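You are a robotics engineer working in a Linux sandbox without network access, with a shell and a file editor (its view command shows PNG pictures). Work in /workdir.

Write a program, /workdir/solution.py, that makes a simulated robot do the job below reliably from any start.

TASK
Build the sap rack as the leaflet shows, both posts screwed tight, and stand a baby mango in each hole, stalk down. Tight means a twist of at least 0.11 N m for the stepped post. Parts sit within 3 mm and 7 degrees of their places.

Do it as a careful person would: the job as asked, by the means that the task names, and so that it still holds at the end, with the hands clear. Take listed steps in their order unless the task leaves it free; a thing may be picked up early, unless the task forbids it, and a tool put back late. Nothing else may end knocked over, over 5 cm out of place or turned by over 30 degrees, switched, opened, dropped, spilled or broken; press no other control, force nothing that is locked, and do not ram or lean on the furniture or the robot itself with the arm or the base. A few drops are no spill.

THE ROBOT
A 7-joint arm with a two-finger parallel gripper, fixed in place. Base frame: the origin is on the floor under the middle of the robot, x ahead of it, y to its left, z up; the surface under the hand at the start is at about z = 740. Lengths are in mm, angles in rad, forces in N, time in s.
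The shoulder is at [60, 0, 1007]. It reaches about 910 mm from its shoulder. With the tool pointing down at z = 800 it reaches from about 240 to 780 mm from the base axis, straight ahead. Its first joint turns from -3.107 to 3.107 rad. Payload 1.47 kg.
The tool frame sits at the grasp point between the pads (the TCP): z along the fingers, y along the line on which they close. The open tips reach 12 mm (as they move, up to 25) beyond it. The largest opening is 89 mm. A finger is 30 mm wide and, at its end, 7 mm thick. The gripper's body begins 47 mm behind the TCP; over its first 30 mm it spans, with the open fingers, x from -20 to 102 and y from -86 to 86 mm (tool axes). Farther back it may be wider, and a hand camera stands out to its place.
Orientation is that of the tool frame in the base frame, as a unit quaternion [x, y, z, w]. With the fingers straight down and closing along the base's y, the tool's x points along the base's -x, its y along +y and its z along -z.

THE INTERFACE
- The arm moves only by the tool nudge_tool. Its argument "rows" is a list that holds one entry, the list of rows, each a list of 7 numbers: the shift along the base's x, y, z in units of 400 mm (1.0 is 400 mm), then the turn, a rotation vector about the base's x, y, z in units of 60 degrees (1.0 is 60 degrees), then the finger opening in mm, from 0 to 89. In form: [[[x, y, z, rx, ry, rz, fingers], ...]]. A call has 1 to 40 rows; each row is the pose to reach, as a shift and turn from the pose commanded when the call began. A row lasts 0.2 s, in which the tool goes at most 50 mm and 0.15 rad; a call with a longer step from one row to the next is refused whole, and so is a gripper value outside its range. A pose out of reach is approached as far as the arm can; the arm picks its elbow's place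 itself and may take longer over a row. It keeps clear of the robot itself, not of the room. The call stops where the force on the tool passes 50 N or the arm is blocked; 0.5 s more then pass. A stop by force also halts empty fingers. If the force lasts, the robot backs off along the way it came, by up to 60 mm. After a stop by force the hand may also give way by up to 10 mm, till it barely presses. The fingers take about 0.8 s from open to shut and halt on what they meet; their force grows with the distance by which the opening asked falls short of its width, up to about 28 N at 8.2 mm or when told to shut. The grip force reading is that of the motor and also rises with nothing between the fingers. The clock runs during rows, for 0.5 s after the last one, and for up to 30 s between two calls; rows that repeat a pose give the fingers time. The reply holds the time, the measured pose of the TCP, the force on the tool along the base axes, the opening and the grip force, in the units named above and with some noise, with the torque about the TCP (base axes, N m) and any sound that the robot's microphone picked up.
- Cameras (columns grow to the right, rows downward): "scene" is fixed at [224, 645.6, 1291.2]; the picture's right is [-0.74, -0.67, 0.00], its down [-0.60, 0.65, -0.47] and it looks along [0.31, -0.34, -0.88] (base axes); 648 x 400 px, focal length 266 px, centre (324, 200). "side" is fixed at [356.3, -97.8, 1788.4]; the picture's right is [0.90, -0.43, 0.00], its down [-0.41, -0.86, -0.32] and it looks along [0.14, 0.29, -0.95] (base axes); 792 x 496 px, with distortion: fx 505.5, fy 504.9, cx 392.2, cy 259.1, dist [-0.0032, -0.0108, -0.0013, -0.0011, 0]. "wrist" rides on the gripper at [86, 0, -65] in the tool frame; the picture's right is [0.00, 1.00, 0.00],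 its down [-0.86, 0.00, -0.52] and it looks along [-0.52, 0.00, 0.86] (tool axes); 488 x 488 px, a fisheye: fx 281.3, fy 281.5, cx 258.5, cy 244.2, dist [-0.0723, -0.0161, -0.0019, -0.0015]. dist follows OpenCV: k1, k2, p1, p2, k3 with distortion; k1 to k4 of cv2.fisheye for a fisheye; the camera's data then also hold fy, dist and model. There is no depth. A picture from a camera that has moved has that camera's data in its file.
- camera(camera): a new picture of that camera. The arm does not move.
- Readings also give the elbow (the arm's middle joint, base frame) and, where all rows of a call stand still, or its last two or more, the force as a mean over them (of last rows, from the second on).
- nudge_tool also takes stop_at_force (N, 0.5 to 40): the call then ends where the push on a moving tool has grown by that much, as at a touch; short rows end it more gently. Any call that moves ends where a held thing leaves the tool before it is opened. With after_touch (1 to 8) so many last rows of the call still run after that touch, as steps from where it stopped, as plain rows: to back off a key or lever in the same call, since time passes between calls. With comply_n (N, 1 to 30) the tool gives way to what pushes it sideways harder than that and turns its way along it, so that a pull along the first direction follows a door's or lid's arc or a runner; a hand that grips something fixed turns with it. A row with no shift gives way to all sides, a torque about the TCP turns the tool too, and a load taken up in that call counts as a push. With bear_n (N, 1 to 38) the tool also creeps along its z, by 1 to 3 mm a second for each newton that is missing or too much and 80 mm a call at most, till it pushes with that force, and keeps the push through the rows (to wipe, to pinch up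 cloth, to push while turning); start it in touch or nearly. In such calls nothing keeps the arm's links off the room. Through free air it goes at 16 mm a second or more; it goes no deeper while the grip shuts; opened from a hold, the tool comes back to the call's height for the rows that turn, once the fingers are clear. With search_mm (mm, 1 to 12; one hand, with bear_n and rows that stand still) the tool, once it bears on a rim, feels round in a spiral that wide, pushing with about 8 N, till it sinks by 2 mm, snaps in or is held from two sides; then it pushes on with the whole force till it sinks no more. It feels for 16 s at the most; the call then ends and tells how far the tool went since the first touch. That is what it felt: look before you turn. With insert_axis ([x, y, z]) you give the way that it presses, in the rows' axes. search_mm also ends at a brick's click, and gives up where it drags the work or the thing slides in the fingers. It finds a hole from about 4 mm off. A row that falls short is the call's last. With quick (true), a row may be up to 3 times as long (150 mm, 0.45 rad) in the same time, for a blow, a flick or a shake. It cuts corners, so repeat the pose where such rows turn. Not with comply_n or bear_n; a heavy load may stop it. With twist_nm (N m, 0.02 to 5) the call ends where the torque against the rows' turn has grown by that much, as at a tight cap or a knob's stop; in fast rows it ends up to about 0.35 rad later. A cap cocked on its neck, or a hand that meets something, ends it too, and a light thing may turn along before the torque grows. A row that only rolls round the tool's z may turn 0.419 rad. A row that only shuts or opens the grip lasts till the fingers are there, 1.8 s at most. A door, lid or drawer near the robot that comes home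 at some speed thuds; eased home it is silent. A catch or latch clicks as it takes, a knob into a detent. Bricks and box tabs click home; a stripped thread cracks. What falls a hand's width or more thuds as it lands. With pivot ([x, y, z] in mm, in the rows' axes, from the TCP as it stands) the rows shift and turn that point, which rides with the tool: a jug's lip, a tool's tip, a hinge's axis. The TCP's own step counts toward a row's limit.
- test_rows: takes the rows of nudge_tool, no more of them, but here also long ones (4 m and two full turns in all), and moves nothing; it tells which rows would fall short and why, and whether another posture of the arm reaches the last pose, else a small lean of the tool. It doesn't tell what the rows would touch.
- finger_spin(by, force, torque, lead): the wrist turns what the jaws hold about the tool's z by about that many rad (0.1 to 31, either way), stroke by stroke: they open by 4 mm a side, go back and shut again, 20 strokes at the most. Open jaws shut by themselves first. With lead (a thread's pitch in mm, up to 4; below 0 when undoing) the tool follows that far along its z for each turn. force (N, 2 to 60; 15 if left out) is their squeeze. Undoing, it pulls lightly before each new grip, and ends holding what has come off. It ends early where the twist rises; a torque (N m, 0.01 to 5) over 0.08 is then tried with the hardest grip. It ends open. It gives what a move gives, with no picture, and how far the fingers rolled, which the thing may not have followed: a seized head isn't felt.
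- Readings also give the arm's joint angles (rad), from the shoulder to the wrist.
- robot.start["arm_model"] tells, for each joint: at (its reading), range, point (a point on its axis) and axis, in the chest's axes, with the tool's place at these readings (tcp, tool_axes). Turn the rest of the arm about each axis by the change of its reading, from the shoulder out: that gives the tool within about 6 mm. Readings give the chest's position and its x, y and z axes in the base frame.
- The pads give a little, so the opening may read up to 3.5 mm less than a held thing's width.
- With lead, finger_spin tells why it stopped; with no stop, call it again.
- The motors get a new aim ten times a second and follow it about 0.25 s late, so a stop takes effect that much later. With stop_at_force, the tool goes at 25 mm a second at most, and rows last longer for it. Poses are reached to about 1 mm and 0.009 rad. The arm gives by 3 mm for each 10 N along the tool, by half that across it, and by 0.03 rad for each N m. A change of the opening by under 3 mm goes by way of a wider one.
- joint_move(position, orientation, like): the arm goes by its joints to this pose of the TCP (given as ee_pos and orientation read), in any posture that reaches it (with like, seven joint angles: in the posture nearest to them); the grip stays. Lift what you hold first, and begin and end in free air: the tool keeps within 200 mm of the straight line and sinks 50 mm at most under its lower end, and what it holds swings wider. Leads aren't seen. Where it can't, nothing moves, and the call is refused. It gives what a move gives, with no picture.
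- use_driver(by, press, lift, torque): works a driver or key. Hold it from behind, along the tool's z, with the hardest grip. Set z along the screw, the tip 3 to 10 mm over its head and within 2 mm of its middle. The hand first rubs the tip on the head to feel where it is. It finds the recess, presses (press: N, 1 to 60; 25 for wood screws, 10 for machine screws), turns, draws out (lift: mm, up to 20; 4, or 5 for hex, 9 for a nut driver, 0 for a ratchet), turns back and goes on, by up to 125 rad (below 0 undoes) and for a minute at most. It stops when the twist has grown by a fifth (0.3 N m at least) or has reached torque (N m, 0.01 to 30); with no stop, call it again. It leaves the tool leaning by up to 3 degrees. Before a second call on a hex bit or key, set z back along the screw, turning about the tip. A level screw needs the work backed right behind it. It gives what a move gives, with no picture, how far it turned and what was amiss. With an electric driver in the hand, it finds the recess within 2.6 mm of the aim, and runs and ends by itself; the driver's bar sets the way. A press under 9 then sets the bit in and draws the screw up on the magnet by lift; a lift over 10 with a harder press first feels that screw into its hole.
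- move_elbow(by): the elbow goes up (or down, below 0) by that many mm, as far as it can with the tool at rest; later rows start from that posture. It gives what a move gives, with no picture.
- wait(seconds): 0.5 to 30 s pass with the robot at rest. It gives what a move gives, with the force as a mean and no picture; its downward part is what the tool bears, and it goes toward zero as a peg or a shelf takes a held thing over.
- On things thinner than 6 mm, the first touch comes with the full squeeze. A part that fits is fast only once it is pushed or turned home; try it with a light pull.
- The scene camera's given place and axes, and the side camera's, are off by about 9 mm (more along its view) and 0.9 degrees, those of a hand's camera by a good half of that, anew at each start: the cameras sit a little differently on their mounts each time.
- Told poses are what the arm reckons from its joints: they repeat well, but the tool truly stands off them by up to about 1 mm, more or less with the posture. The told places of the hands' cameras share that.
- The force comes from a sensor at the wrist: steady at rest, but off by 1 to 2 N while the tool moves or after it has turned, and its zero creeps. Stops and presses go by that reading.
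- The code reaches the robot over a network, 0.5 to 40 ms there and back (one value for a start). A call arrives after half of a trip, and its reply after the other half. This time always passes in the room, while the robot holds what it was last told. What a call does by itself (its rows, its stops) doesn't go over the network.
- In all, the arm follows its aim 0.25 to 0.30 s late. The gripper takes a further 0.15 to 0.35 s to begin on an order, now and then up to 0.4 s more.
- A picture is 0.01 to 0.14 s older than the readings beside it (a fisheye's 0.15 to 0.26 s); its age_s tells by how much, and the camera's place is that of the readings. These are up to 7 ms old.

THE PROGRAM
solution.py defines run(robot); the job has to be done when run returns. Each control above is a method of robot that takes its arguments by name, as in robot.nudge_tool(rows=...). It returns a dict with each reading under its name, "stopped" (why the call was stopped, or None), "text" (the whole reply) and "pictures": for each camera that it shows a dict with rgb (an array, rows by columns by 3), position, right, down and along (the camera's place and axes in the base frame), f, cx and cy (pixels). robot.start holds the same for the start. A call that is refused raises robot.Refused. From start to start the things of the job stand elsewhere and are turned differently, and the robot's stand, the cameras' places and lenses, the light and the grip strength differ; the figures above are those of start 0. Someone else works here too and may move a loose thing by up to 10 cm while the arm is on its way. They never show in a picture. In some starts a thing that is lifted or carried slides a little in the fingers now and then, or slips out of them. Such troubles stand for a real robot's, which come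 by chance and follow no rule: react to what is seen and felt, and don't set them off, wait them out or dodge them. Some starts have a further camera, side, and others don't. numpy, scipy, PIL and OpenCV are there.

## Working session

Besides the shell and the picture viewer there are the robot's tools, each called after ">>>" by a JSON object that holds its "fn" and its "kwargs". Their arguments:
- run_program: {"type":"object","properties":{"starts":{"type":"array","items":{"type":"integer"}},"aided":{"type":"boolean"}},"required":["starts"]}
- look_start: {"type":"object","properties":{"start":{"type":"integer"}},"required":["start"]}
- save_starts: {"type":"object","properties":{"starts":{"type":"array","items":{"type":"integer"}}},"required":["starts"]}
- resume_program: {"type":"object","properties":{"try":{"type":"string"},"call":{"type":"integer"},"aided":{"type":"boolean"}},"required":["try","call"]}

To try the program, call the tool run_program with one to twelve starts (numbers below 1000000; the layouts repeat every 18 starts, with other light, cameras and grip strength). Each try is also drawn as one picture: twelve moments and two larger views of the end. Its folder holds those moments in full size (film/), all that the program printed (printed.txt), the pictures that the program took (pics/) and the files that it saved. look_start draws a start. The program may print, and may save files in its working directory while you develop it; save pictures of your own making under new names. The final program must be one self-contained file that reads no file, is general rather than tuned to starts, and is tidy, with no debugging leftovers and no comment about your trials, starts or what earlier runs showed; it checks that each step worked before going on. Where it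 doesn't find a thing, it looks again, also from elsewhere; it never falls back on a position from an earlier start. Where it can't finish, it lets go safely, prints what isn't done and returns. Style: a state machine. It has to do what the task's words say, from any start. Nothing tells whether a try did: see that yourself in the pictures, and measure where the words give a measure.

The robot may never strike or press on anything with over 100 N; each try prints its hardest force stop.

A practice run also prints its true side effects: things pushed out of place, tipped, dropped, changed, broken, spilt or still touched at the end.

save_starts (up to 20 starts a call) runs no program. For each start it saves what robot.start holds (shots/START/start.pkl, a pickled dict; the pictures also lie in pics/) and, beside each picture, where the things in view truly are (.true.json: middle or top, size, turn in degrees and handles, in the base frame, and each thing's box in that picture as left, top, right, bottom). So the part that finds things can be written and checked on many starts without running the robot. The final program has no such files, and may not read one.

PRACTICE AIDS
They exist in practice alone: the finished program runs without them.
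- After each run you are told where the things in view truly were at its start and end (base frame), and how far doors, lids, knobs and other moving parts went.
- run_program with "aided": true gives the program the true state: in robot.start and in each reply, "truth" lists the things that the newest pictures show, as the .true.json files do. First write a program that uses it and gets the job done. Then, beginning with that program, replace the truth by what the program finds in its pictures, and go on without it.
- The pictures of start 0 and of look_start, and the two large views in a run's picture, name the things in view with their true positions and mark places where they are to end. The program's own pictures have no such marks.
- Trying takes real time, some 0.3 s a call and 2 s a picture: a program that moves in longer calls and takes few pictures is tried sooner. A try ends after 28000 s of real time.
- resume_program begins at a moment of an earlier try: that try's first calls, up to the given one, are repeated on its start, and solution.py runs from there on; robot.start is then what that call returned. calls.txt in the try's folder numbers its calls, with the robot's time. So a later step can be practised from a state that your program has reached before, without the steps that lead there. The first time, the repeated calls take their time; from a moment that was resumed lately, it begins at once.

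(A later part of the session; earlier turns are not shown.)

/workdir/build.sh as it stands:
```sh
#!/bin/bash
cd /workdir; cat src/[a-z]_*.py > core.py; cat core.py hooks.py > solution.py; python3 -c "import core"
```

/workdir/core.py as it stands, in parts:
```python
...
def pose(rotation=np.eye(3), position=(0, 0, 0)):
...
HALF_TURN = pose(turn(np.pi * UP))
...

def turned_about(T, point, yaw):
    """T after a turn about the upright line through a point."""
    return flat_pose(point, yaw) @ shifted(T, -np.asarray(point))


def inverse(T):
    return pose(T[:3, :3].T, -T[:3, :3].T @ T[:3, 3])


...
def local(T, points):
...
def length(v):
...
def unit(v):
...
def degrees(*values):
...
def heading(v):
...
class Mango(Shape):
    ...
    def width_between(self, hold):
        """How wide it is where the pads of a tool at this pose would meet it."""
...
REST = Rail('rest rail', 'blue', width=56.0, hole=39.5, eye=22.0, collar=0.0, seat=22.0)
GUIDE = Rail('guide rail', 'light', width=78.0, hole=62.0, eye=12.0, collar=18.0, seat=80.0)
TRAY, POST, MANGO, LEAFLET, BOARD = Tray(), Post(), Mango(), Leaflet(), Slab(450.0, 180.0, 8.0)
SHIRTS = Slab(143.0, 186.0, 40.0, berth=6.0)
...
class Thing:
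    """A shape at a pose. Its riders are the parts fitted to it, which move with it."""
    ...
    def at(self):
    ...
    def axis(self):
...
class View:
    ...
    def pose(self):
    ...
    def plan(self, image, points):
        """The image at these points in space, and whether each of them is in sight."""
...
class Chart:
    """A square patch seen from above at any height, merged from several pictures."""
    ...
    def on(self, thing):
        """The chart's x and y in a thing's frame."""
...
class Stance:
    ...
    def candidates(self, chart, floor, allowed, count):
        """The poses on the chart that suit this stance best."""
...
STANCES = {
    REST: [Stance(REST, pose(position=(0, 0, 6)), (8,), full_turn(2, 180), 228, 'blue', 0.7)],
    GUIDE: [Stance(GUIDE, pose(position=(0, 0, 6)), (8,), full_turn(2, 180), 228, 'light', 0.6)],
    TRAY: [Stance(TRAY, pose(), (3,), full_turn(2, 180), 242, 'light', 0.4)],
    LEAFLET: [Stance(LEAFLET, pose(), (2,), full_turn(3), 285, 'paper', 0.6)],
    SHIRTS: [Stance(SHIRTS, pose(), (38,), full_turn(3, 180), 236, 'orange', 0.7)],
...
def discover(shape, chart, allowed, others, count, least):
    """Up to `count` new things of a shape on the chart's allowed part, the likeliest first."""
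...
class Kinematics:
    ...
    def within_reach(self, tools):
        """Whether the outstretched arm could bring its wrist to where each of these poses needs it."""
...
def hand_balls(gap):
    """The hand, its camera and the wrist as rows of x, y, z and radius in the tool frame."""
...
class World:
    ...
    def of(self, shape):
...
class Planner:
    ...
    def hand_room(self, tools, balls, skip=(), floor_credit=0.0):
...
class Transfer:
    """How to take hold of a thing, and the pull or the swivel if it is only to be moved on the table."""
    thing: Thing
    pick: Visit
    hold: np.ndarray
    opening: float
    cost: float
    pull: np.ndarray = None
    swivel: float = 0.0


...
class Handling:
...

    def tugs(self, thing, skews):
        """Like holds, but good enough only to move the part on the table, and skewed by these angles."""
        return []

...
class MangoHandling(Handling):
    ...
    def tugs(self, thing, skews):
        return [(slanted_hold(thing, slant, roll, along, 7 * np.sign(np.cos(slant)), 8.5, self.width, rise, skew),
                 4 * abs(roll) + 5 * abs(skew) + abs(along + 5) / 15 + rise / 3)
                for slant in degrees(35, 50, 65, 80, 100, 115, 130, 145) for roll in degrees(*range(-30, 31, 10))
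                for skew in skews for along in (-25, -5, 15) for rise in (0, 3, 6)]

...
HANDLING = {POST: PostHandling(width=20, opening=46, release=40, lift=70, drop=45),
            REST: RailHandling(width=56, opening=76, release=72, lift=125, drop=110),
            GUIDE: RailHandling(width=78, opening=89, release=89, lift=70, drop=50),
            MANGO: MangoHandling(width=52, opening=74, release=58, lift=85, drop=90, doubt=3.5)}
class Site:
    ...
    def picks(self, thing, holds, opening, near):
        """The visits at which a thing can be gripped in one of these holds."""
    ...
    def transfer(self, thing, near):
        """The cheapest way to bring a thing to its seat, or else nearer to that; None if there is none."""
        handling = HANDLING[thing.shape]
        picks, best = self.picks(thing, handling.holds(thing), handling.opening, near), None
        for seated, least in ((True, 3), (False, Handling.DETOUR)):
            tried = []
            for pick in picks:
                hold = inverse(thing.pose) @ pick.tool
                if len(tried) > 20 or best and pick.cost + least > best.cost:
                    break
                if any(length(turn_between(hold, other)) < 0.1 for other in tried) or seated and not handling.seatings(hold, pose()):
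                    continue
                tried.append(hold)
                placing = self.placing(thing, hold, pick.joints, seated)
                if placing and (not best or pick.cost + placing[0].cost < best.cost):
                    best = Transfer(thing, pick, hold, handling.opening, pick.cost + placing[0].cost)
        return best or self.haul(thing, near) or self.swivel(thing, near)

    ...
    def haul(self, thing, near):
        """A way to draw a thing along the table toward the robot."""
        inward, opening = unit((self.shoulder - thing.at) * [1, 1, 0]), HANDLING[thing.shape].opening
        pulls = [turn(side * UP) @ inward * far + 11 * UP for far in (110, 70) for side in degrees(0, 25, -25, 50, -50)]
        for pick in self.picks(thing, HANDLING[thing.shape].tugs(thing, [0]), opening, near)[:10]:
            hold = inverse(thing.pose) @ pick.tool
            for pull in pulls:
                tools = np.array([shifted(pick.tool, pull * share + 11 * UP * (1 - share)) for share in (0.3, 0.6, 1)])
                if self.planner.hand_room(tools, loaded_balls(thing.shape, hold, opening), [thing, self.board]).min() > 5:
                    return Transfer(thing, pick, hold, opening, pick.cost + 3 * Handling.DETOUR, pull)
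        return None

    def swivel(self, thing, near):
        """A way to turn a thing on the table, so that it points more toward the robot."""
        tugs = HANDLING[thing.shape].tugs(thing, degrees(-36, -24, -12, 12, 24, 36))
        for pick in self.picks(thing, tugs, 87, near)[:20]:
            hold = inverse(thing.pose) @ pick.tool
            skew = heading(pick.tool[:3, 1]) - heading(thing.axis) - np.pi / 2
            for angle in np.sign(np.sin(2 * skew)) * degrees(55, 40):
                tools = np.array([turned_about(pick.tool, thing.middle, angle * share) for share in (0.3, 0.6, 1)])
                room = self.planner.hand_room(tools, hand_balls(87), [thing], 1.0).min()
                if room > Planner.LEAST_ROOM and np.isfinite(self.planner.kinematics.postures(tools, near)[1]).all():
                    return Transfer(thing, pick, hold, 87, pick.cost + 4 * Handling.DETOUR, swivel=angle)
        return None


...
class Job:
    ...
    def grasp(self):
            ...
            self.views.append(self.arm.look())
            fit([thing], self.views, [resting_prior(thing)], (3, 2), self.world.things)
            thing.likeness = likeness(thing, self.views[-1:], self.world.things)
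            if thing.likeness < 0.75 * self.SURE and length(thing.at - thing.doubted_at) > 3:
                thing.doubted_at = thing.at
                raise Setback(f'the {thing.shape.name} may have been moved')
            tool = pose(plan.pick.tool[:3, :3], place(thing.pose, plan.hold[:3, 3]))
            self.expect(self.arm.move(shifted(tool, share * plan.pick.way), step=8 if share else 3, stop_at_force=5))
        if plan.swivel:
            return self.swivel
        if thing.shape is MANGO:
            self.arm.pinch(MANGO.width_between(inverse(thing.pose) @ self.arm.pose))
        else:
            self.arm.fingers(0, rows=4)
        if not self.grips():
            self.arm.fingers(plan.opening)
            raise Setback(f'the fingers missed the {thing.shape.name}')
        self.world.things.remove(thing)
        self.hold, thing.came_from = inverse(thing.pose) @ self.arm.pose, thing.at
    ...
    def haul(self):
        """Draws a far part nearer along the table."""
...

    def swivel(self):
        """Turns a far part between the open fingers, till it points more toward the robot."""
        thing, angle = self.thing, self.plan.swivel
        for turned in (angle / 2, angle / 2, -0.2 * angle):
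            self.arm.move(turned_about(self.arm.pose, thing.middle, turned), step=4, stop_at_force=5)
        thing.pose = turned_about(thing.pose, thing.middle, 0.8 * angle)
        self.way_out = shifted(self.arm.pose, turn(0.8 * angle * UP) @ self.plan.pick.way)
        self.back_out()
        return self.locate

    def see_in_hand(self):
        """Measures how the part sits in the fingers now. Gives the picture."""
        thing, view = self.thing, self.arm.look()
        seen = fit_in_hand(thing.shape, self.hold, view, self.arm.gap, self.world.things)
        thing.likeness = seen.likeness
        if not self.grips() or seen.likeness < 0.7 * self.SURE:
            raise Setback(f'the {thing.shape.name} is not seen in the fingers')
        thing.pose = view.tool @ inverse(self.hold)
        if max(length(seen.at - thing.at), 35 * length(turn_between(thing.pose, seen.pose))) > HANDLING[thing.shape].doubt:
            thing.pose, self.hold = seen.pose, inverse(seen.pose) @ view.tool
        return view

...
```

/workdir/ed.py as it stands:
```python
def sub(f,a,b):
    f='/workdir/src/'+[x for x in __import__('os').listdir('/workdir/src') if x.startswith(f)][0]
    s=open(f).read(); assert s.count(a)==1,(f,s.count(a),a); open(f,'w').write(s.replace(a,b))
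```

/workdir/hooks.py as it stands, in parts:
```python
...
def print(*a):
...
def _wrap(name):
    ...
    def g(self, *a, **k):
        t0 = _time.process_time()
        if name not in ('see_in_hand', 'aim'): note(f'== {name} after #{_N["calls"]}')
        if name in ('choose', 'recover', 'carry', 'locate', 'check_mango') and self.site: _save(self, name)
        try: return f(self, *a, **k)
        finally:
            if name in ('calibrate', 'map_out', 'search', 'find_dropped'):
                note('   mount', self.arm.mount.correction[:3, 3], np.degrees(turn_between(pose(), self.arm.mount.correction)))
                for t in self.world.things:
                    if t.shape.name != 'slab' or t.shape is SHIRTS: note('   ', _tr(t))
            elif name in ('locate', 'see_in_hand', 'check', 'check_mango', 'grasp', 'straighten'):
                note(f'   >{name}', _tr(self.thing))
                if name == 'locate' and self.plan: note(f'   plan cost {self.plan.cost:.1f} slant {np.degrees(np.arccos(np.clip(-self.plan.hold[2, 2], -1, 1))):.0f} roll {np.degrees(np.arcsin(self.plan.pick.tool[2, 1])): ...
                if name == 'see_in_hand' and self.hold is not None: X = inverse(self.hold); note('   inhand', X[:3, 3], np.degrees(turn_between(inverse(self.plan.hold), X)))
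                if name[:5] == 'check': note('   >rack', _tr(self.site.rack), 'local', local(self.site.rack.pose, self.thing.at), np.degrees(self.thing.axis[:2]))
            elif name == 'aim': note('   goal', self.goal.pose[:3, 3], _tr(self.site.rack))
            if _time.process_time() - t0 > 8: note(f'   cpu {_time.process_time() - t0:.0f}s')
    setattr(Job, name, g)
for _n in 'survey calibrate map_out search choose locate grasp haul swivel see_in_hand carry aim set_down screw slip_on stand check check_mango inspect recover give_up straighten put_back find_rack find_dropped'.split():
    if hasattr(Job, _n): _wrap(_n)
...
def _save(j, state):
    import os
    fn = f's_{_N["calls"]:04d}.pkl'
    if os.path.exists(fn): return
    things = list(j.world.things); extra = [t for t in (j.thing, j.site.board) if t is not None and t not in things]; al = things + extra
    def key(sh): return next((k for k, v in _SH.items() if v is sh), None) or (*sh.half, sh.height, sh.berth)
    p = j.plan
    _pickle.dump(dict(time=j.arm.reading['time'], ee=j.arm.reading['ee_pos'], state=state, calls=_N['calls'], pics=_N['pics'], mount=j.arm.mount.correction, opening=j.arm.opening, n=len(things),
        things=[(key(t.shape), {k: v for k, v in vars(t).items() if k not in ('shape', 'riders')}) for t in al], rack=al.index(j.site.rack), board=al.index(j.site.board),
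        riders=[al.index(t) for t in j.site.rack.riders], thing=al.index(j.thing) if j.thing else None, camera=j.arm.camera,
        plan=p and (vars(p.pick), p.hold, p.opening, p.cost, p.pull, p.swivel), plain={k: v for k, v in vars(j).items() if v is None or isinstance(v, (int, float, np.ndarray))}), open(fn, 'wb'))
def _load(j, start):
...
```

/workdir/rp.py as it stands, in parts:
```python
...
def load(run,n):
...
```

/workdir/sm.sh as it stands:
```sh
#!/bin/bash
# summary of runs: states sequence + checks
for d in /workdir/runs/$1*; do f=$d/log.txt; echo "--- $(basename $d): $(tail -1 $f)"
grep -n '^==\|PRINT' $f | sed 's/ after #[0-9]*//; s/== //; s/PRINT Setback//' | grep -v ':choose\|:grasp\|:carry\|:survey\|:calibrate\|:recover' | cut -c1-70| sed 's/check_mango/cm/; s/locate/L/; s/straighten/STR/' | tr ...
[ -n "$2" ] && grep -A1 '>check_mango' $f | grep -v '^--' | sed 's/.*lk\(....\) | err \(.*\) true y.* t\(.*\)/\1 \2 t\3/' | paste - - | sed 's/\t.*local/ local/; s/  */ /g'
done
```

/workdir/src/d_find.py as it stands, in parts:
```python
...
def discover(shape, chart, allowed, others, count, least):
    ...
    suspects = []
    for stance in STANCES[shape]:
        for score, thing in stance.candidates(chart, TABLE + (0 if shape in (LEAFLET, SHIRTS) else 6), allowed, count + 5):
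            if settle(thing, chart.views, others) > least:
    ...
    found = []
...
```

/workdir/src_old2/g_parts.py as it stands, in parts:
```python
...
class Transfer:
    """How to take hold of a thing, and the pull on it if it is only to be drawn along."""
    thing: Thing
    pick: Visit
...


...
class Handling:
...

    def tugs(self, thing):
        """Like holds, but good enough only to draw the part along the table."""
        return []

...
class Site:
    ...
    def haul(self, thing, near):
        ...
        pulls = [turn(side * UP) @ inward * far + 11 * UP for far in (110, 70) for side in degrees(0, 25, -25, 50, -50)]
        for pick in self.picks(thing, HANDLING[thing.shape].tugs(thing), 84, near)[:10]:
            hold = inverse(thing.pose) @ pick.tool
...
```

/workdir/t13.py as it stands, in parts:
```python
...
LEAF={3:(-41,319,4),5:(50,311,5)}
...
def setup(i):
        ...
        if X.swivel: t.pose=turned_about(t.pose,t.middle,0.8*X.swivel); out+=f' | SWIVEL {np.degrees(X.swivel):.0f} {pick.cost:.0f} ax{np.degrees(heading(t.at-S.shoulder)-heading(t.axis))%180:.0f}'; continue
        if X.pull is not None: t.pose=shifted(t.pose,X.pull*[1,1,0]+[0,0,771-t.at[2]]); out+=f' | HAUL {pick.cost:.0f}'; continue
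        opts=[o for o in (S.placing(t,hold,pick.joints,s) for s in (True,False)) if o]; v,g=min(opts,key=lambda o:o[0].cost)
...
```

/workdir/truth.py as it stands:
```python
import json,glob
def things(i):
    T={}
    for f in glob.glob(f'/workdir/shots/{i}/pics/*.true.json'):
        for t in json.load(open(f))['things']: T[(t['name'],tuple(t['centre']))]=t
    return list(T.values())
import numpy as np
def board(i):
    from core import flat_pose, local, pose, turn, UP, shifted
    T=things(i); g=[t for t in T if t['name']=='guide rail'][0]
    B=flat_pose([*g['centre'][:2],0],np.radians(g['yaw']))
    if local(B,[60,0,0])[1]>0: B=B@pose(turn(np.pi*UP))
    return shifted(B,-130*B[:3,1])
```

```bash
cd /workdir && sed -i 's/allowed, count + 5)/allowed, count + 7)/' src/d_find.py && ./build.sh && cat > t31.py <<'E'
from t13 import *
import t13; t13.LY=0
S,B=setup(6); q=np.array([0.3,0,0,1.9,0,1.1,0]); P=S.planner
for t in S.world.of(MANGO): print(t.at.round(),local(B,t.at).round(),'r%.0f'%length(t.at[:2]-S.shoulder[:2]),'ax%.0f'%np.degrees(heading(t.axis)-heading(t.at-S.shoulder)))
t=max(S.world.of(MANGO),key=lambda t:length(t.at-S.shoulder))
S.world.things=[x for x in S.world.things if x is t or x.shape not in (MANGO,REST,GUIDE,POST)]
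base=t.pose
for a in range(0,360,20):
    t.pose=turned_about(base,t.middle,np.radians(a)+heading(t.at-S.shoulder)-heading(base[:3,2]))
    H=HANDLING[MANGO]; tg=H.tugs(t,[0]); tools=np.array([t.pose@h@w for h,c in tg for w in (pose(),HALF_TURN)])
    wr=P.kinematics.within_reach(tools); room=P.hand_room(tools,hand_balls(74),(),1.0); room2=P.hand_room(tools,hand_balls(52),[t],1.0)
    print(a,len(tools),'reach',wr.sum(),'room',(wr&(room>3.5)&(room2>3.5)).sum(),'picks',len(S.picks(t,tg,74,q)),'haul',S.haul(t,q) is not None)
E
python3 t31.py
```

```text
[401. 762. 764.] [-365.  212.  764.] r835 ax101
[233. 625. 771.] [-387.   -4.  771.] r649 ax-205
[201. 502. 771.] [-322. -113.  771.] r522 ax-127
[881. 282. 765.] [314. 212. 765.] r868 ax-145
[686.  46. 771.] [343. -93. 771.] r628 ax119
0 1008 reach 140 room 17 picks 17 haul True
20 1008 reach 120 room 10 picks 10 haul True
40 1008 reach 58 room 0 picks 0 haul False
60 1008 reach 8 room 0 picks 0 haul False
80 1008 reach 0 room 0 picks 0 haul False
100 1008 reach 0 room 0 picks 0 haul False
120 1008 reach 12 room 0 picks 0 haul False
140 1008 reach 80 room 0 picks 0 haul False
160 1008 reach 136 room 1 picks 1 haul True
180 1008 reach 164 room 8 picks 5 haul True
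200 1008 reach 136 room 8 picks 8 haul True
220 1008 reach 80 room 0 picks 0 haul False
240 1008 reach 12 room 0 picks 0 haul False
260 1008 reach 0 room 0 picks 0 haul False
280 1008 reach 0 room 0 picks 0 haul False
300 1008 reach 8 room 0 picks 0 haul False
320 1008 reach 58 room 0 picks 0 haul False
340 1008 reach 120 room 8 picks 8 haul True
```

```bash
cd /workdir && python3 - <<'E'
from ed import sub
import re
def cut(f,a,b):
    import os
    f='/workdir/src/'+[x for x in os.listdir('/workdir/src') if x.startswith(f)][0]; s=open(f).read(); i=s.index(a); j=s.index(b,i) if b else len(s); open(f,'w').write(s[:i]+s[j:])
cut('h','    def swivel(self):','    def see_in_hand(self):')
cut('a','def turned_about(','def inverse(T):')
cut('g','\n    def swivel(self, thing, near):',None)
sub('h','''        if plan.swivel:
            return self.swivel
''','')
sub('g','''and the pull or the swivel if it is only to be moved on the table.''','''and the pull on it if it is only to be drawn along.''')
sub('g','''    swivel: float = 0.0
''','')
sub('g','''    def tugs(self, thing, skews):
        """Like holds, but good enough only to move the part on the table, and skewed by these angles."""''','''    def tugs(self, thing):
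        """Like holds, but good enough only to draw the part along the table."""''')
sub('g','''    def tugs(self, thing, skews):
        return [(slanted''','''    def tugs(self, thing):
        return [(slanted''')
sub('g','''for skew in skews for along''','''for skew in degrees(*range(-36, 37, 9)) for along''')
sub('g','4 * abs(roll) + 5 * abs(skew)','4 * abs(roll) + 12 * abs(skew)')
sub('g','''        inward, opening = unit((self.shoulder - thing.at) * [1, 1, 0]), HANDLING[thing.shape].opening''','''        inward, opening = unit((self.shoulder - thing.at) * [1, 1, 0]), 86''')
sub('g','.tugs(thing, [0])','.tugs(thing)')
sub('g',' or self.swivel(thing, near)','')
s=open('t13.py').read()
s=re.sub(r"        if X.swivel.*\n","",s).replace("out+=f' | HAUL {pick.cost:.0f}'","out+=f' | HAUL {pick.cost:.0f} w{MANGO.width_between(hold):.0f}'")
open('t13.py','w').write(s)
s=open('hooks.py').read()
s=s.replace(" {self.plan.swivel:.2f}","").replace("haul swivel","haul").replace(", p.swivel)",")")
open('hooks.py','w').write(s)
E
./build.sh; python3 t13.py "[6,10]"; cat > t32.py <<'E'
from t13 import *
import t13
for ly in np.arange(0,6.2,.52):
    t13.LY=ly
    for i in (16,):
        S,B=setup(i); q=np.array([0.3,0,0,1.9,0,1.1,0])
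        print(i,round(ly,1),[(local(B,t.middle).round(),round(length(t.at[:2]-[60,0])),round(np.degrees(heading(t.axis@B[:3,:3]))),(lambda X:X and round(X.cost))(S.transfer(t,q))) for t in S.world.of(POST)])
print([local(B,t.at).round() for t in S.world.of(LEAFLET)])
E
python3 t32.py
```

```text
6: | p0 0 L1 867 | p0 0 L2 890 | r0 1 L1 901 | r0 2 L1 899 | m58 6 L2 956 | m58 6 L4 956 | m58 6 L2 959 | HAUL 14 w61 | m58 8 L2 960 | HAUL 8 w54 | m58 6 L1 956
10: | p0 1 L1 867 | p0 1 L1 867 | r0 2 L1 901 | r0 2 L2 899 | m58 6 L3 956 | m58 6 L4 956 | m58 6 L2 956 | m105 16S L1 874 | m58 6 L4 960 | HAUL 8 w53 | m84 15 L2 973
16 0.0 [(array([-362.,  239.,  754.]), 746, 172, 30), (array([245., 245., 780.]), 777, 0, None)]
16 0.5 [(array([-362.,  239.,  754.]), 766, -158, None), (array([245., 245., 780.]), 777, 0, None)]
16 1.0 [(array([-362.,  239.,  754.]), 785, -128, 13), (array([245., 245., 780.]), 777, 0, None)]
16 1.6 [(array([-362.,  239.,  754.]), 800, -99, 14), (array([245., 245., 780.]), 777, 0, None)]
16 2.1 [(array([-362.,  239.,  754.]), 805, -69, 24), (array([245., 245., 780.]), 777, 0, None)]
16 2.6 [(array([-362.,  239.,  754.]), 801, -39, 13), (array([245., 245., 780.]), 777, 0, None)]
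16 3.1 [(array([-362.,  239.,  754.]), 787, -9, 24), (array([245., 245., 780.]), 777, 0, None)]
16 3.6 [(array([-362.,  239.,  754.]), 768, 21, None), (array([245., 245., 780.]), 777, 0, None)]
16 4.2 [(array([-362.,  239.,  754.]), 748, 50, 30), (array([245., 245., 780.]), 777, 0, None)]
16 4.7 [(array([-362.,  239.,  754.]), 732, 80, 29), (array([245., 245., 780.]), 777, 0, None)]
16 5.2 [(array([-362.,  239.,  754.]), 726, 110, 29), (array([245., 245., 780.]), 777, 0, None)]
16 5.7 [(array([-362.,  239.,  754.]), 730, 140, 29), (array([245., 245., 780.]), 777, 0, None)]
[array([ -0., 218., 740.])]
```

>>> {"fn": "look_start", "kwargs": {"start": 16}}

```text
time: 0.0
ee_pos: [286.8, 341.5, 1078.4]
orientation: [0.0, 1.0, 0.0, 0.0]
contact_force: [0.0, 0.0, 0.0]
wrist_torque: [0.0, 0.0, 0.0]
finger_gap: 88.8
gripper_force: 0.1
joint angles: [0.969, -0.232, 0.012, 1.965, 0.003, 1.408, -2.161]
elbow: [49.7, -13.0, 1303.8]
chest position: [0.2, -0.1, 1006.9]
chest axes: [[1.0, 0.0002, 0.0], [-0.0002, 1.0, 0.0], [0.0, 0.0, 1.0]]
pictures: runs/023_start16/pics/000_scene.png, runs/023_start16/pics/000_wrist.png, runs/023_start16/pics/000_side.png
```

View /workdir/runs/023_start16/pics/000_side.png

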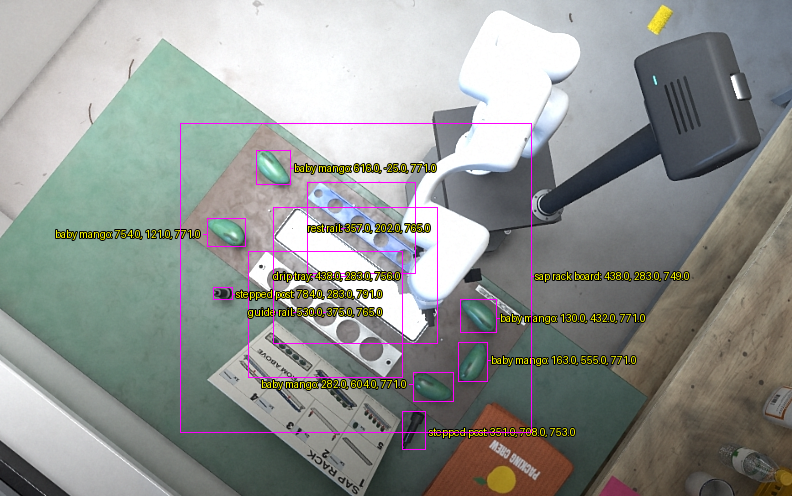

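```bash
cd /workdir && python3 - <<'E'
from t13 import *
import json
print({k:np.round(v) for k,v in LEAF.items()})
for i in range(18):
    B=board(i); print(i,[(t['name'][-4:],local(B,t['centre'])[:2].round().tolist(),t['tilt']) for t in things(i) if t['name'] in('stepped post','sap rack leaflet') and (abs(local(B,t['centre'])[1])>185)])
E
```

```text
{3: array([-41, 319,   4]), 5: array([ 50, 311,   5]), 4: array([  0., 317.,  -5.]), 6: array([  7., 320.,   6.]), 10: array([-83., 316.,  -2.]), 12: array([-87., 323.,  -6.]), 14: array([ 10., 335.,   1.]), 17: array([-92., 303.,  -3.])}
0 [('post', [-298.0, 229.0], 0)]
1 []
2 []
3 [('flet', [-41.0, 319.0], 0)]
4 [('post', [-350.0, 272.0], 95)]
5 [('post', [307.0, 273.0], 0), ('flet', [50.0, 311.0], 0)]
6 []
7 []
8 []
9 []
10 []
11 []
12 []
13 [('post', [-276.0, 323.0], 0)]
14 []
15 []
16 [('post', [-362.0, 239.0], 96), ('post', [245.0, 245.0], 0)]
17 []
```

```bash
cd /workdir && cat > t33.py <<'E'
from rp import *
import sys,glob
for run in sys.argv[1:]:
  for run in sorted(glob.glob('runs/'+run+'*')):
    run=run[5:]
    ds=[load(run,n) for n in range(1,11)]; last=load(run,11); T={t['name']:t for d in ds for t in d['truth']}
    V=[d['view'] for d in ds[:5]]; ch=Chart(V,(60,0),950,5); al=length(ch.xy-[60,0])<850; out=run
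    for sh in (TRAY,REST,GUIDE):
        c=STANCES[sh][0].candidates(ch,748,al,8); far=[s for s,t in c if length(t.at[:2]-T[sh.name]['centre'][:2])>80]
        out+=' | %s %.2f/%.2f e%.0f'%(sh.name[:4],c[0][0],far[0] if far else 0,length(c[0][1].at[:2]-T[sh.name]['centre'][:2]))
    V=[d['view'] for d in ds]
    for v in V: v.mount=last['view'].mount
    B=Thing(BOARD,[t for t in last['world'] if t.shape is TRAY][0].pose); ch=Chart(V,B.at,800,5); x,y=ch.on(B)
    L=discover(LEAFLET,ch,(y>170)&(np.abs(x)<500),[],1,.75); Sh=discover(SHIRTS,ch,np.abs(x)>530,[],1,.3)
    print(out,[(local(B.pose,t.at)[:2].round(),round(t.likeness,2)) for t in L+Sh])
E
python3 t33.py 019 020 017
```

```text
019_start1 | drip 0.54/0.38 e6 | rest 0.67/0.45 e6 | guid 0.59/0.37 e10 [(array([ 65., 213.]), np.float64(0.96)), (array([-624.,  229.]), np.float64(0.55))]
019_start2 | drip 0.56/0.36 e2 | rest 0.58/0.37 e3 | guid 0.52/0.28 e4 [(array([-57., 235.]), np.float64(0.96)), (array([-624.,  228.]), np.float64(0.58))]
020_start10 | drip 0.50/0.36 e6 | rest 0.67/0.38 e1 | guid 0.54/0.28 e6 [(array([-87., 221.]), np.float64(0.96)), (array([-617.,  229.]), np.float64(0.63))]
020_start3 | drip 0.53/0.35 e7 | rest 0.62/0.49 e7 | guid 0.54/0.30 e5 [(array([-36., 224.]), np.float64(0.92)), (array([-622.,  231.]), np.float64(0.46))]
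020_start4 | drip 0.57/0.33 e5 | rest 0.72/0.53 e5 | guid 0.64/0.34 e5 [(array([ -9., 223.]), np.float64(0.85)), (array([-624.,  231.]), np.float64(0.51))]
020_start6 | drip 0.54/0.40 e11 | rest 0.58/0.44 e9 | guid 0.58/0.37 e10 [(array([ 16., 225.]), np.float64(0.94)), (array([-617.,  220.]), np.float64(0.78))]
017_start1 | drip 0.55/0.38 e6 | rest 0.67/0.46 e6 | guid 0.59/0.36 e10 [(array([ 64., 213.]), np.float64(0.95)), (array([-624.,  229.]), np.float64(0.53))]
017_start2 | drip 0.56/0.36 e2 | rest 0.58/0.37 e3 | guid 0.52/0.33 e4 [(array([-57., 235.]), np.float64(0.96)), (array([-624.,  228.]), np.float64(0.56))]
```

>>> {"fn": "run_program", "kwargs": {"starts": [34,40,26,50,42,46,23,31], "aided": true}}

```text
start 34: the program ran to its end; ended at 352 s after 169 calls; force stops 0; side effects: none; picture: runs/024_start34/film.png
truly, at the start (base frame, mm): rest rail middle [357.0, 202.0, 765.0], turned -45.0 degrees; guide rail middle [530.0, 375.0, 765.0], turned -45.0 degrees; baby mango middle [282.0, 604.0, 771.0], turned -37.0 degrees; baby mango middle [163.0, 555.0, 771.0], turned 50.0 degrees; baby mango middle [130.0, 432.0, 771.0], turned 127.0 degrees; baby mango middle [754.0, 121.0, 771.0], turned 140.0 degrees; baby mango middle [616.0, -25.0, 771.0], turned -57.0 degrees; stepped post middle [351.0, 708.0, 753.0], turned 127.0 degrees; stepped post middle [784.0, 283.0, 791.0], turned 100.0 degrees; drip tray middle [438.0, 283.0, 756.0], turned -45.0 degrees; sap rack board middle [438.0, 283.0, 749.0], turned -45.0 degrees; sap rack leaflet middle [588.0, 591.0, 873.0], turned -46.0 degrees
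truly, at the end (base frame, mm): rest rail middle [357.0, 202.0, 765.0], turned -45.0 degrees; guide rail middle [530.0, 375.0, 765.0], turned -45.0 degrees; baby mango middle [282.0, 604.0, 771.0], turned -37.0 degrees; baby mango middle [163.0, 555.0, 771.0], turned 50.0 degrees; baby mango middle [130.0, 432.0, 771.0], turned 127.0 degrees; baby mango middle [754.0, 121.0, 771.0], turned 140.0 degrees; baby mango middle [616.0, -25.0, 771.0], turned -57.0 degrees; stepped post middle [351.0, 708.0, 753.0], turned 127.0 degrees; stepped post middle [583.0, 135.0, 803.0], turned 148.0 degrees; sap rack leaflet middle [588.0, 591.0, 873.0], turned -46.0 degrees; folded orange t-shirt middle [167.0, 885.0, 769.0], turned -44.0 degrees; folded orange t-shirt middle [158.0, 884.0, 750.0], turned -46.0 degrees; drip tray middle [437.0, 283.0, 756.0], turned -45.0 degrees; sap rack board middle [438.0, 283.0, 749.0], turned -45.0 degrees
Setback: the stepped post may have been moved.
Setback: the stepped post cannot be reached.
Setback: the stepped post cannot be reached.
Setback: the stepped post cannot be reached.
Setback: the stepped post cannot be reached.
Setback: the stepped post cannot be reached.
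Not done. Still to be put in place: stepped post, rest rail, guide rail, baby mango, baby mango, baby mango, baby mango, baby

start 40: the program ran to its end; ended at 977 s after 578 calls; force stops 0; side effects: none; picture: runs/024_start40/film.png
truly, at the start (base frame, mm): rest rail middle [291.0, -165.0, 760.0], turned 91.0 degrees; guide rail middle [590.0, -160.0, 765.0], turned -90.0 degrees; baby mango middle [577.0, 178.0, 771.0], turned -82.0 degrees; baby mango middle [457.0, 227.0, 771.0], turned 5.0 degrees; baby mango middle [348.0, 163.0, 771.0], turned 82.0 degrees; baby mango middle [568.0, -498.0, 771.0], turned 95.0 degrees; baby mango middle [367.0, -503.0, 771.0], turned -102.0 degrees; stepped post middle [732.0, 189.0, 753.0], turned 115.0 degrees; stepped post middle [343.0, -598.0, 799.0], turned -157.0 degrees; drip tray middle [460.0, -160.0, 756.0], turned -90.0 degrees; sap rack board middle [460.0, -160.0, 749.0], turned -90.0 degrees
truly, at the end (base frame, mm): rest rail middle [460.0, -160.0, 783.0], turned -90.0 degrees; guide rail middle [459.0, -159.0, 841.0], turned -90.0 degrees; baby mango middle [459.0, -313.0, 821.0], turned -79.0 degrees; baby mango middle [459.0, -7.0, 820.0], turned 61.0 degrees; baby mango middle [460.0, -235.0, 820.0], turned -71.0 degrees; baby mango middle [459.0, -159.0, 820.0], turned 99.0 degrees; baby mango middle [460.0, -82.0, 821.0], turned 63.0 degrees; stepped post middle [460.0, 48.0, 803.0], turned -77.0 degrees; stepped post middle [460.0, -368.0, 803.0], turned -124.0 degrees; drip tray middle [460.0, -160.0, 756.0], turned -90.0 degrees; sap rack board middle [460.0, -160.0, 749.0], turned -90.0 degrees; sap rack leaflet middle [777.0, -160.0, 873.0], turned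 -95.0 degrees
The sap rack is built and filled.

start 26: the program ran to its end; ended at 477 s after 307 calls; force stops 0; side effects: none; picture: runs/024_start26/film.png
truly, at the start (base frame, mm): rest rail middle [356.0, -178.0, 765.0], turned -88.0 degrees; guide rail middle [590.0, -160.0, 765.0], turned -90.0 degrees; baby mango middle [674.0, 202.0, 764.0], turned -40.0 degrees; baby mango middle [457.0, 227.0, 771.0], turned 5.0 degrees; baby mango middle [348.0, 163.0, 771.0], turned 82.0 degrees; baby mango middle [568.0, -498.0, 771.0], turned 95.0 degrees; baby mango middle [367.0, -503.0, 771.0], turned -102.0 degrees; stepped post middle [404.0, 378.0, 753.0], turned 174.0 degrees; stepped post middle [540.0, -596.0, 799.0], turned 129.0 degrees; drip tray middle [460.0, -160.0, 756.0], turned -90.0 degrees; sap rack board middle [460.0, -160.0, 749.0], turned -90.0 degrees; sap rack leaflet middle [791.0, -220.0, 873.0], turned -81.0 degrees
truly, at the end (base frame, mm): rest rail middle [356.0, -138.0, 765.0], turned -88.0 degrees; guide rail middle [589.0, -121.0, 765.0], turned -90.0 degrees; baby mango middle [674.0, 202.0, 764.0], turned -40.0 degrees; baby mango middle [458.0, 274.0, 772.0], turned 5.0 degrees; baby mango middle [347.0, 210.0, 771.0], turned 82.0 degrees; baby mango middle [574.0, -448.0, 772.0], turned 95.0 degrees; baby mango middle [361.0, -461.0, 772.0], turned -104.0 degrees; stepped post middle [390.0, 390.0, 753.0], turned -43.0 degrees; stepped post middle [464.0, -282.0, 806.0], turned 60.0 degrees; sap rack board middle [460.0, -121.0, 749.0], turned -90.0 degrees; drip tray middle [459.0, -75.0, 756.0], turned -89.0 degrees; sap rack leaflet middle [791.0, -220.0, 873.0], turned -81.0 degrees
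Setback: the stepped post does not go down to its place.
Setback: the stepped post does not go down to its place.
Setback: the stepped post does not go down to its place.
Setback: the stepped post is caught.
Setback: the stepped post is caught.
Setback: the stepped post is caught.
Not done. Still to be put in place: stepped post, stepped post, rest rail, guide rail, baby mango, baby mango, baby mango, bab

start 50: the program ran to its end; ended at 280 s after 131 calls; force stops 0; side effects: none; picture: runs/024_start50/film.png
truly, at the start (base frame, mm): rest rail middle [397.0, 182.0, 762.0], turned 142.0 degrees; guide rail middle [566.0, 410.0, 765.0], turned -45.0 degrees; baby mango middle [317.0, 640.0, 771.0], turned -37.0 degrees; baby mango middle [198.0, 590.0, 771.0], turned 50.0 degrees; baby mango middle [166.0, 467.0, 771.0], turned 127.0 degrees; baby mango middle [789.0, 156.0, 771.0], turned 140.0 degrees; baby mango middle [651.0, 11.0, 771.0], turned -57.0 degrees; stepped post middle [93.0, 687.0, 753.0], turned -166.0 degrees; stepped post middle [565.0, -26.0, 799.0], turned 40.0 degrees
truly, at the end (base frame, mm): rest rail middle [397.0, 182.0, 762.0], turned 142.0 degrees; guide rail middle [566.0, 410.0, 765.0], turned -45.0 degrees; baby mango middle [317.0, 640.0, 771.0], turned -37.0 degrees; baby mango middle [198.0, 590.0, 771.0], turned 50.0 degrees; baby mango middle [166.0, 467.0, 771.0], turned 127.0 degrees; baby mango middle [789.0, 156.0, 771.0], turned 140.0 degrees; baby mango middle [651.0, 11.0, 771.0], turned -57.0 degrees; stepped post middle [93.0, 687.0, 753.0], turned -166.0 degrees; stepped post middle [621.0, 171.0, 803.0], turned 59.0 degrees; folded orange t-shirt middle [202.0, 920.0,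 769.0], turned -44.0 degrees; folded orange t-shirt middle [194.0, 920.0, 750.0], turned -46.0 degrees
Setback: the stepped post cannot be reached.
Setback: the stepped post cannot be reached.
Setback: the stepped post cannot be reached.
Setback: the stepped post cannot be reached.
Setback: the stepped post cannot be reached.
Setback: the stepped post cannot be reached.
Not done. Still to be put in place: stepped post, rest rail, guide rail, baby mango, baby mango, baby mango, baby mango, baby

start 42: the program ran to its end; ended at 1111 s after 640 calls; force stops 0; side effects: none; picture: runs/024_start42/film.png
truly, at the start (base frame, mm): rest rail middle [428.0, 272.0, 765.0], turned -45.0 degrees; guide rail middle [601.0, 446.0, 765.0], turned -45.0 degrees; baby mango middle [401.0, 762.0, 764.0], turned -13.0 degrees; baby mango middle [233.0, 625.0, 771.0], turned 50.0 degrees; baby mango middle [201.0, 502.0, 771.0], turned 127.0 degrees; baby mango middle [881.0, 282.0, 765.0], turned 54.0 degrees; baby mango middle [686.0, 46.0, 771.0], turned -57.0 degrees; stepped post middle [130.0, 573.0, 799.0], turned -163.0 degrees; stepped post middle [593.0, 35.0, 799.0], turned -45.0 degrees
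truly, at the end (base frame, mm): rest rail middle [509.0, 354.0, 783.0], turned -45.0 degrees; guide rail middle [510.0, 353.0, 841.0], turned -45.0 degrees; baby mango middle [508.0, 353.0, 821.0], turned -14.0 degrees; baby mango middle [456.0, 408.0, 820.0], turned -45.0 degrees; baby mango middle [403.0, 461.0, 821.0], turned -47.0 degrees; baby mango middle [617.0, 246.0, 821.0], turned -83.0 degrees; baby mango middle [563.0, 299.0, 820.0], turned -11.0 degrees; stepped post middle [362.0, 501.0, 803.0], turned 179.0 degrees; stepped post middle [656.0, 206.0, 803.0], turned -29.0 degrees; drip tray middle [509.0, 353.0, 756.0], turned -45.0 degrees; sap rack board middle [509.0, 354.0, 749.0], turned -45.0 degrees; sap rack leaflet middle [740.0, 575.0, 873.0], turned -39.0 degrees
Setback: the fingers missed the baby mango.
The sap rack is built and filled.

start 46: the program ran to its end; ended at 1049 s after 604 calls; force stops 0; side effects: none; picture: runs/024_start46/film.png
truly, at the start (base frame, mm): rest rail middle [271.0, 244.0, 765.0], turned 137.0 degrees; guide rail middle [460.0, 446.0, 765.0], turned -45.0 degrees; baby mango middle [282.0, 804.0, 763.0], turned -35.0 degrees; baby mango middle [92.0, 625.0, 771.0], turned 50.0 degrees; baby mango middle [60.0, 502.0, 771.0], turned 127.0 degrees; baby mango middle [751.0, 269.0, 763.0], turned 174.0 degrees; baby mango middle [545.0, 46.0, 771.0], turned -57.0 degrees; stepped post middle [257.0, 627.0, 799.0], turned -142.0 degrees; stepped post middle [682.0, 107.0, 799.0], turned 133.0 degrees; drip tray middle [368.0, 354.0, 756.0], turned -45.0 degrees; sap rack board middle [368.0, 354.0, 749.0], turned -45.0 degrees
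truly, at the end (base frame, mm): rest rail middle [367.0, 353.0, 783.0], turned 135.0 degrees; guide rail middle [368.0, 353.0, 841.0], turned -45.0 degrees; baby mango middle [476.0, 245.0, 821.0], turned -7.0 degrees; baby mango middle [368.0, 352.0, 820.0], turned -70.0 degrees; baby mango middle [313.0, 407.0, 820.0], turned -65.0 degrees; baby mango middle [420.0, 298.0, 821.0], turned -8.0 degrees; baby mango middle [261.0, 459.0, 820.0], turned -113.0 degrees; stepped post middle [219.0, 500.0, 803.0], turned -156.0 degrees; stepped post middle [514.0, 206.0, 803.0], turned 148.0 degrees; drip tray middle [367.0, 353.0, 756.0], turned -45.0 degrees; sap rack board middle [368.0, 354.0, 749.0], turned -45.0 degrees; sap rack leaflet middle [533.0, 636.0, 873.0], turned -47.0 degrees
The sap rack is built and filled.

start 23: the program ran to its end; ended at 894 s after 490 calls; force stops 0; side effects: none; picture: runs/024_start23/film.png
truly, at the start (base frame, mm): rest rail middle [345.0, 90.0, 765.0], turned -90.0 degrees; guide rail middle [590.0, 90.0, 765.0], turned -90.0 degrees; baby mango middle [666.0, 469.0, 765.0], turned -34.0 degrees; baby mango middle [457.0, 477.0, 771.0], turned 5.0 degrees; baby mango middle [348.0, 413.0, 771.0], turned 82.0 degrees; baby mango middle [568.0, -248.0, 771.0], turned 95.0 degrees; baby mango middle [368.0, -253.0, 771.0], turned -102.0 degrees; stepped post middle [442.0, 398.0, 799.0], turned 67.0 degrees; stepped post middle [733.0, -217.0, 791.0], turned -16.0 degrees; drip tray middle [460.0, 90.0, 756.0], turned -90.0 degrees; sap rack board middle [460.0, 90.0, 749.0], turned -90.0 degrees; sap rack leaflet middle [771.0, 40.0, 873.0], turned -85.0 degrees
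truly, at the end (base frame, mm): rest rail middle [459.0, 89.0, 783.0], turned -90.0 degrees; guide rail middle [459.0, 89.0, 841.0], turned -90.0 degrees; baby mango middle [460.0, 13.0, 821.0], turned 111.0 degrees; baby mango middle [460.0, 165.0, 820.0], turned 92.0 degrees; baby mango middle [458.0, 241.0, 820.0], turned -102.0 degrees; baby mango middle [460.0, -62.0, 820.0], turned 107.0 degrees; baby mango middle [460.0, 89.0, 820.0], turned 88.0 degrees; stepped post middle [458.0, 297.0, 803.0], turned 70.0 degrees; stepped post middle [460.0, -119.0, 803.0], turned -13.0 degrees; drip tray middle [459.0, 89.0, 756.0], turned -90.0 degrees; sap rack board middle [460.0, 90.0, 749.0], turned -90.0 degrees; sap rack leaflet middle [771.0, 40.0, 873.0], turned -85.0 degrees
The sap rack is built and filled.

start 31: the program ran to its end; ended at 977 s after 575 calls; force stops 0; side effects: none; picture: runs/024_start31/film.png
truly, at the start (base frame, mm): rest rail middle [357.0, 272.0, 765.0], turned -45.0 degrees; guide rail middle [530.0, 446.0, 765.0], turned -45.0 degrees; baby mango middle [282.0, 675.0, 771.0], turned -37.0 degrees; baby mango middle [163.0, 625.0, 771.0], turned 50.0 degrees; baby mango middle [130.0, 502.0, 771.0], turned 127.0 degrees; baby mango middle [754.0, 191.0, 771.0], turned 140.0 degrees; baby mango middle [616.0, 46.0, 771.0], turned -57.0 degrees; stepped post middle [471.0, 778.0, 791.0], turned -113.0 degrees; stepped post middle [694.0, 81.0, 799.0], turned 146.0 degrees; drip tray middle [438.0, 354.0, 756.0], turned -45.0 degrees; sap rack board middle [438.0, 354.0, 749.0], turned -45.0 degrees
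truly, at the end (base frame, mm): rest rail middle [440.0, 352.0, 783.0], turned -45.0 degrees; guide rail middle [441.0, 353.0, 841.0], turned -45.0 degrees; baby mango middle [548.0, 244.0, 821.0], turned -48.0 degrees; baby mango middle [495.0, 300.0, 820.0], turned -88.0 degrees; baby mango middle [386.0, 406.0, 820.0], turned -71.0 degrees; baby mango middle [446.0, 352.0, 820.0], turned -152.0 degrees; baby mango middle [332.0, 458.0, 820.0], turned -56.0 degrees; stepped post middle [292.0, 499.0, 803.0], turned -39.0 degrees; stepped post middle [588.0, 206.0, 803.0], turned -166.0 degrees; drip tray middle [440.0, 352.0, 756.0], turned -45.0 degrees; sap rack board middle [438.0, 354.0, 749.0], turned -45.0 degrees; sap rack leaflet middle [695.0, 581.0, 873.0], turned -40.0 degrees
Setback: the stepped post does not go down to its place.
Setback: the stepped post may have been moved.
Setback: the stepped post cannot be brought to its place.
The sap rack is built and filled, but 1 mango(es) still lean.
```

```bash
cd /workdir; ./sm.sh 024 | cut -c1-900; python3 t24.py 024 | cut -c1-150
```

```text
--- 024_start23: END 490 calls 101 pics 0 setbacks cpu 84
30:map_out 46:L 75:screw 85:check 94:L 132:set_down 138:L 167:screw 177:check 186:L 215:slip_on 221:check 230:L 260:slip_on 266:check 275:L 305:stand 311:cm 320:L 352:stand 358:cm 367:L 398:stand 404:cm 421:STR 429:cm 438:L 470:stand 476:cm 485:L 517:set_down 523:L 558:stand 564:cm 573:inspect 581:PRINT The sap rack is built and filled. 
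--- 024_start26: END 307 calls 50 pics 8 setbacks cpu 70
29:map_out 45:L 78:set_down 84:L 113:screw 142:: the stepped post does not go down to its place. 155:screw 184:: the stepped post does not go down to its place. 197:screw 226:: the stepped post does not go down to its place. 229:put_back 235:L 247:L 257:L 279:: the stepped post is caught. 282:L 302:: the stepped post is caught. 305:L 325:: the stepped post is caught. 328:L 348:: the stepped post is caught. 351:L 371:: the stepped post is caught. 372:give_up 373:PRINT Not done. Still to be put in place: stepped post, stepped po 
--- 024_start31: END 575 calls 116 pics 3 setbacks cpu 87
32:map_out 48:L 77:screw 106:: the stepped post does not go down to its place. 119:screw 130:check 139:L 153:: the stepped post may have been moved. 157:L 199:: the stepped post cannot be brought to its place. 215:set_down 221:L 258:screw 267:check 276:L 305:slip_on 311:check 320:L 350:slip_on 356:check 365:L 399:stand 405:cm 423:STR 431:cm 440:L 473:stand 479:cm 496:STR 504:cm 513:L 545:stand 551:cm 560:L 594:stand 600:cm 618:STR 626:cm 635:L 666:stand 672:cm 681:inspect 689:PRINT The sap rack is built and filled, but 1 mango(es) still lean 
--- 024_start34: END 169 calls 41 pics 8 setbacks cpu 63
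31:map_out 47:L 60:: the stepped post may have been moved. 64:L 94:set_down 100:L 129:screw 140:check 149:L 157:: the stepped post cannot be reached. 160:L 167:: the stepped post cannot be reached. 170:L 177:: the stepped post cannot be reached. 180:L 187:: the stepped post cannot be reached. 190:L 197:: the stepped post cannot be reached. 200:L 208:: the stepped post cannot be reached. 211:L 219:: the stepped post cannot be reached. 220:give_up 221:PRINT Not done. Still to be put in place: stepped post, rest rail, 
--- 024_start40: END 578 calls 119 pics 0 setbacks cpu 88
29:map_out 45:L 75:screw 90:check 99:L 131:set_down 137:L 171:set_down 177:L 206:screw 217:check 226:L 266:slip_on 272:check 281:L 311:slip_on 318:check 327:L 359:stand 365:cm 375:L 405:stand 411:cm 420:L 452:stand 458:cm 476:STR 484:cm 493:L 527:stand 533:cm 550:STR 558:cm 567:L 604:set_down 610:L 641:stand 647:cm 656:inspect 663:cm 672:inspect 680:PRINT The sap rack is built and filled. 
--- 024_start42: END 640 calls 130 pics 1 setbacks cpu 121
31:map_out 47:L 76:screw 87:check 96:L 129:screw 139:check 148:L 177:slip_on 183:check 192:L 224:slip_on 230:check 239:L 271:stand 277:cm 295:STR 303:cm 312:L 343:stand 349:cm 366:STR 374:cm 383:L 415:stand 421:cm 431:L 457:haul 463:L 494:stand 500:cm 517:STR 525:cm 534:L 559:: the fingers missed the baby mango. 563:L 584:haul 590:L 603:L 635:stand 641:cm 650:inspect 657:cm 666:inspect 673:cm 690:STR 698:cm 707:inspect 714:cm 723:inspect 731:PRINT The sap rack is built and filled. 
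--- 024_start46: END 604 calls 127 pics 0 setbacks cpu 100
31:map_out 47:L 76:screw 86:check 95:L 124:screw 143:check 152:L 181:slip_on 187:check 196:L 226:slip_on 232:check 241:L 273:stand 279:cm 296:STR 304:cm 313:L 349:stand 355:cm 365:L 396:stand 402:cm 411:L 446:set_down 452:L 483:stand 489:cm 498:L 516:haul 522:L 551:stand 557:cm 574:STR 582:cm 591:inspect 598:cm 615:STR 623:cm 632:inspect 639:cm 648:inspect 655:cm 672:STR 680:cm 689:inspect 697:PRINT The sap rack is built and filled. 
--- 024_start50: END 131 calls 34 pics 8 setbacks cpu 44
28:map_out 44:L 76:screw 87:check 96:L 103:: the stepped post cannot be reached. 106:L 113:: the stepped post cannot be reached. 116:L 123:: the stepped post cannot be reached. 126:L 133:: the stepped post cannot be reached. 136:L 143:: the stepped post cannot be reached. 146:L 153:: the stepped post cannot be reached. 156:L 163:: the stepped post cannot be reached. 166:L 173:: the stepped post cannot be reached. 174:give_up 175:PRINT Not done. Still to be put in place: stepped post, rest rail, 
024_start23 54 pitch 62 roll -2 bend   93 rise -2.8 fall 35 true-est [-0.7  0.4 -0.5] goal-seat [ 0.3 -1.7] t 87 -> end [-0.7 -1.3] 90
024_start23 62 pitch 67 roll -2 bend   91 rise -2.9 fall 34 true-est [-1.4  0.7 -0.4] goal-seat [-0.9 -1.2] t 84 -> end [-1.  -0.3] 90
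024_start23 70 pitch 63 roll 2 bend   90 rise -3.1 fall 34 true-est [-1.2 -0.   0.6] goal-seat [-0.6 -1.6] t 87 -> end [-4.  -3.1] 95
024_start23 82 pitch 62 roll -3 bend   89 rise -2.9 fall 35 true-est [-0.6  0.7 -0.1] goal-seat [ 0.6 -2. ] t 86 -> end [-1.  -0.2] 93
024_start23 96 pitch 62 roll -2 bend   90 rise -2.9 fall 35 true-est [-1.8 -0.  -1.2] goal-seat [-0.4 -2. ] t 86 -> end [-1. -0.] 92
024_start31 66 pitch 62 roll 2 bend   92 rise -2.7 fall 34 true-est [-1.5  0.3 -0.9] goal-seat [ 0.6 -1.6] t 86 -> end [-3.7 -0. ] 95
024_start31 78 pitch 63 roll -2 bend   92 rise -2.4 fall 35 true-est [-1.7  0.7 -1.1] goal-seat [ 0.2 -1.2] t 86 -> end [-3.8  0.4] 95
024_start31 90 pitch 62 roll -2 bend   90 rise -2.4 fall 34 true-est [-1.   0.4  0.1] goal-seat [ 0.8 -1.3] t 86 -> end [0.5 0.6] 90
024_start31 99 pitch 69 roll 2 bend  104 rise 4.0 fall 37 true-est [-1.5 -0.   4.3] goal-seat [ 1.1 -1.5] t 84 -> end [ 5.1 -0.3] 84
024_start31 111 pitch 72 roll -2 bend   78 rise 1.8 fall 40 true-est [-0.7  0.3  0. ] goal-seat [ 0.2 -1.6] t 79 -> end [ 5.3 -2.8] 79
024_start40 62 pitch 62 roll 2 bend   92 rise -2.3 fall 35 true-est [-1.1  0.5 -0.4] goal-seat [-0.  -0.1] t 87 -> end [-1.   0.2] 93
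024_start40 70 pitch 67 roll -2 bend   91 rise -2.1 fall 35 true-est [-0.1 -0.2 -0.3] goal-seat [ 0.5 -2. ] t 83 -> end [ 1.2 -0.7] 88
024_start40 78 pitch 63 roll 2 bend   93 rise -3.5 fall 34 true-est [-1.8  0.1 -0.9] goal-seat [-0.2 -0.6] t 86 -> end [-2.   0.9] 93
024_start40 91 pitch 64 roll -2 bend   89 rise -3.6 fall 31 true-est [1.1 0.1 0.8] goal-seat [-0.7 -2.3] t 87 -> end [-0.8 -2.7] 94
024_start40 109 pitch 58 roll -2 bend   92 rise -1.3 fall 35 true-est [-0.8  0.3  0. ] goal-seat [ 0.2 -2.1] t 89 -> end [ 0.7 -1.2] 89
024_start42 48 pitch 63 roll 2 bend   91 rise -3.1 fall 35 true-est [-1.4 -0.4 -0.4] goal-seat [ 1.2 -1.4] t 86 -> end [ 0.1 -2.1] 91
024_start42 60 pitch 62 roll -2 bend   94 rise -3.2 fall 35 true-est [-1.8  0.4 -0.5] goal-seat [ 0.8 -1.5] t 87 -> end [-3.4 -2.6] 97
024_start42 72 pitch 58 roll 2 bend   95 rise -0.9 fall 35 true-est [-1.1  1.  -0.1] goal-seat [ 0.7 -1.9] t 90 -> end [0.1 0.4] 93
024_start42 84 pitch 57 roll -3 bend   67 rise -3.8 fall 35 true-est [-2.2  0.2  0.4] goal-seat [-0.6 -1.5] t 87 -> end [ 2.9 -0.5] 86
024_start42 106 pitch 49 roll -3 bend  111 rise -0.6 fall 34 true-est [-4.5 -0.6  2.1] goal-seat [ 1.3 -1.3] t 87 -> end [0. 0.] 91
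024_start46 48 pitch 63 roll -2 bend   92 rise -2.9 fall 34 true-est [-1.6 -0.5 -0.3] goal-seat [ 0.2 -1.5] t 87 -> end [-1.6 -1.9] 91
024_start46 60 pitch 57 roll 2 bend   92 rise -0.8 fall 35 true-est [-1.5 -0.2 -0.7] goal-seat [ 0.1 -1.9] t 90 -> end [ 0.8 -0.1] 91
024_start46 68 pitch 57 roll -2 bend   94 rise -0.9 fall 35 true-est [-1.9  0.1 -0.3] goal-seat [ 0.2 -1.3] t 90 -> end [0. 0.] 91
024_start46 83 pitch 62 roll -2 bend   92 rise -2.5 fall 34 true-est [-0.8  1.  -0. ] goal-seat [ 0.2 -1.7] t 87 -> end [-0.9 -0.9] 94
024_start46 95 pitch 72 roll -3 bend  107 rise 5.6 fall 41 true-est [-3.7 -0.6 -0.1] goal-seat [ 0.5 -1.7] t 77 -> end [ 7.  -0.9] 75
```

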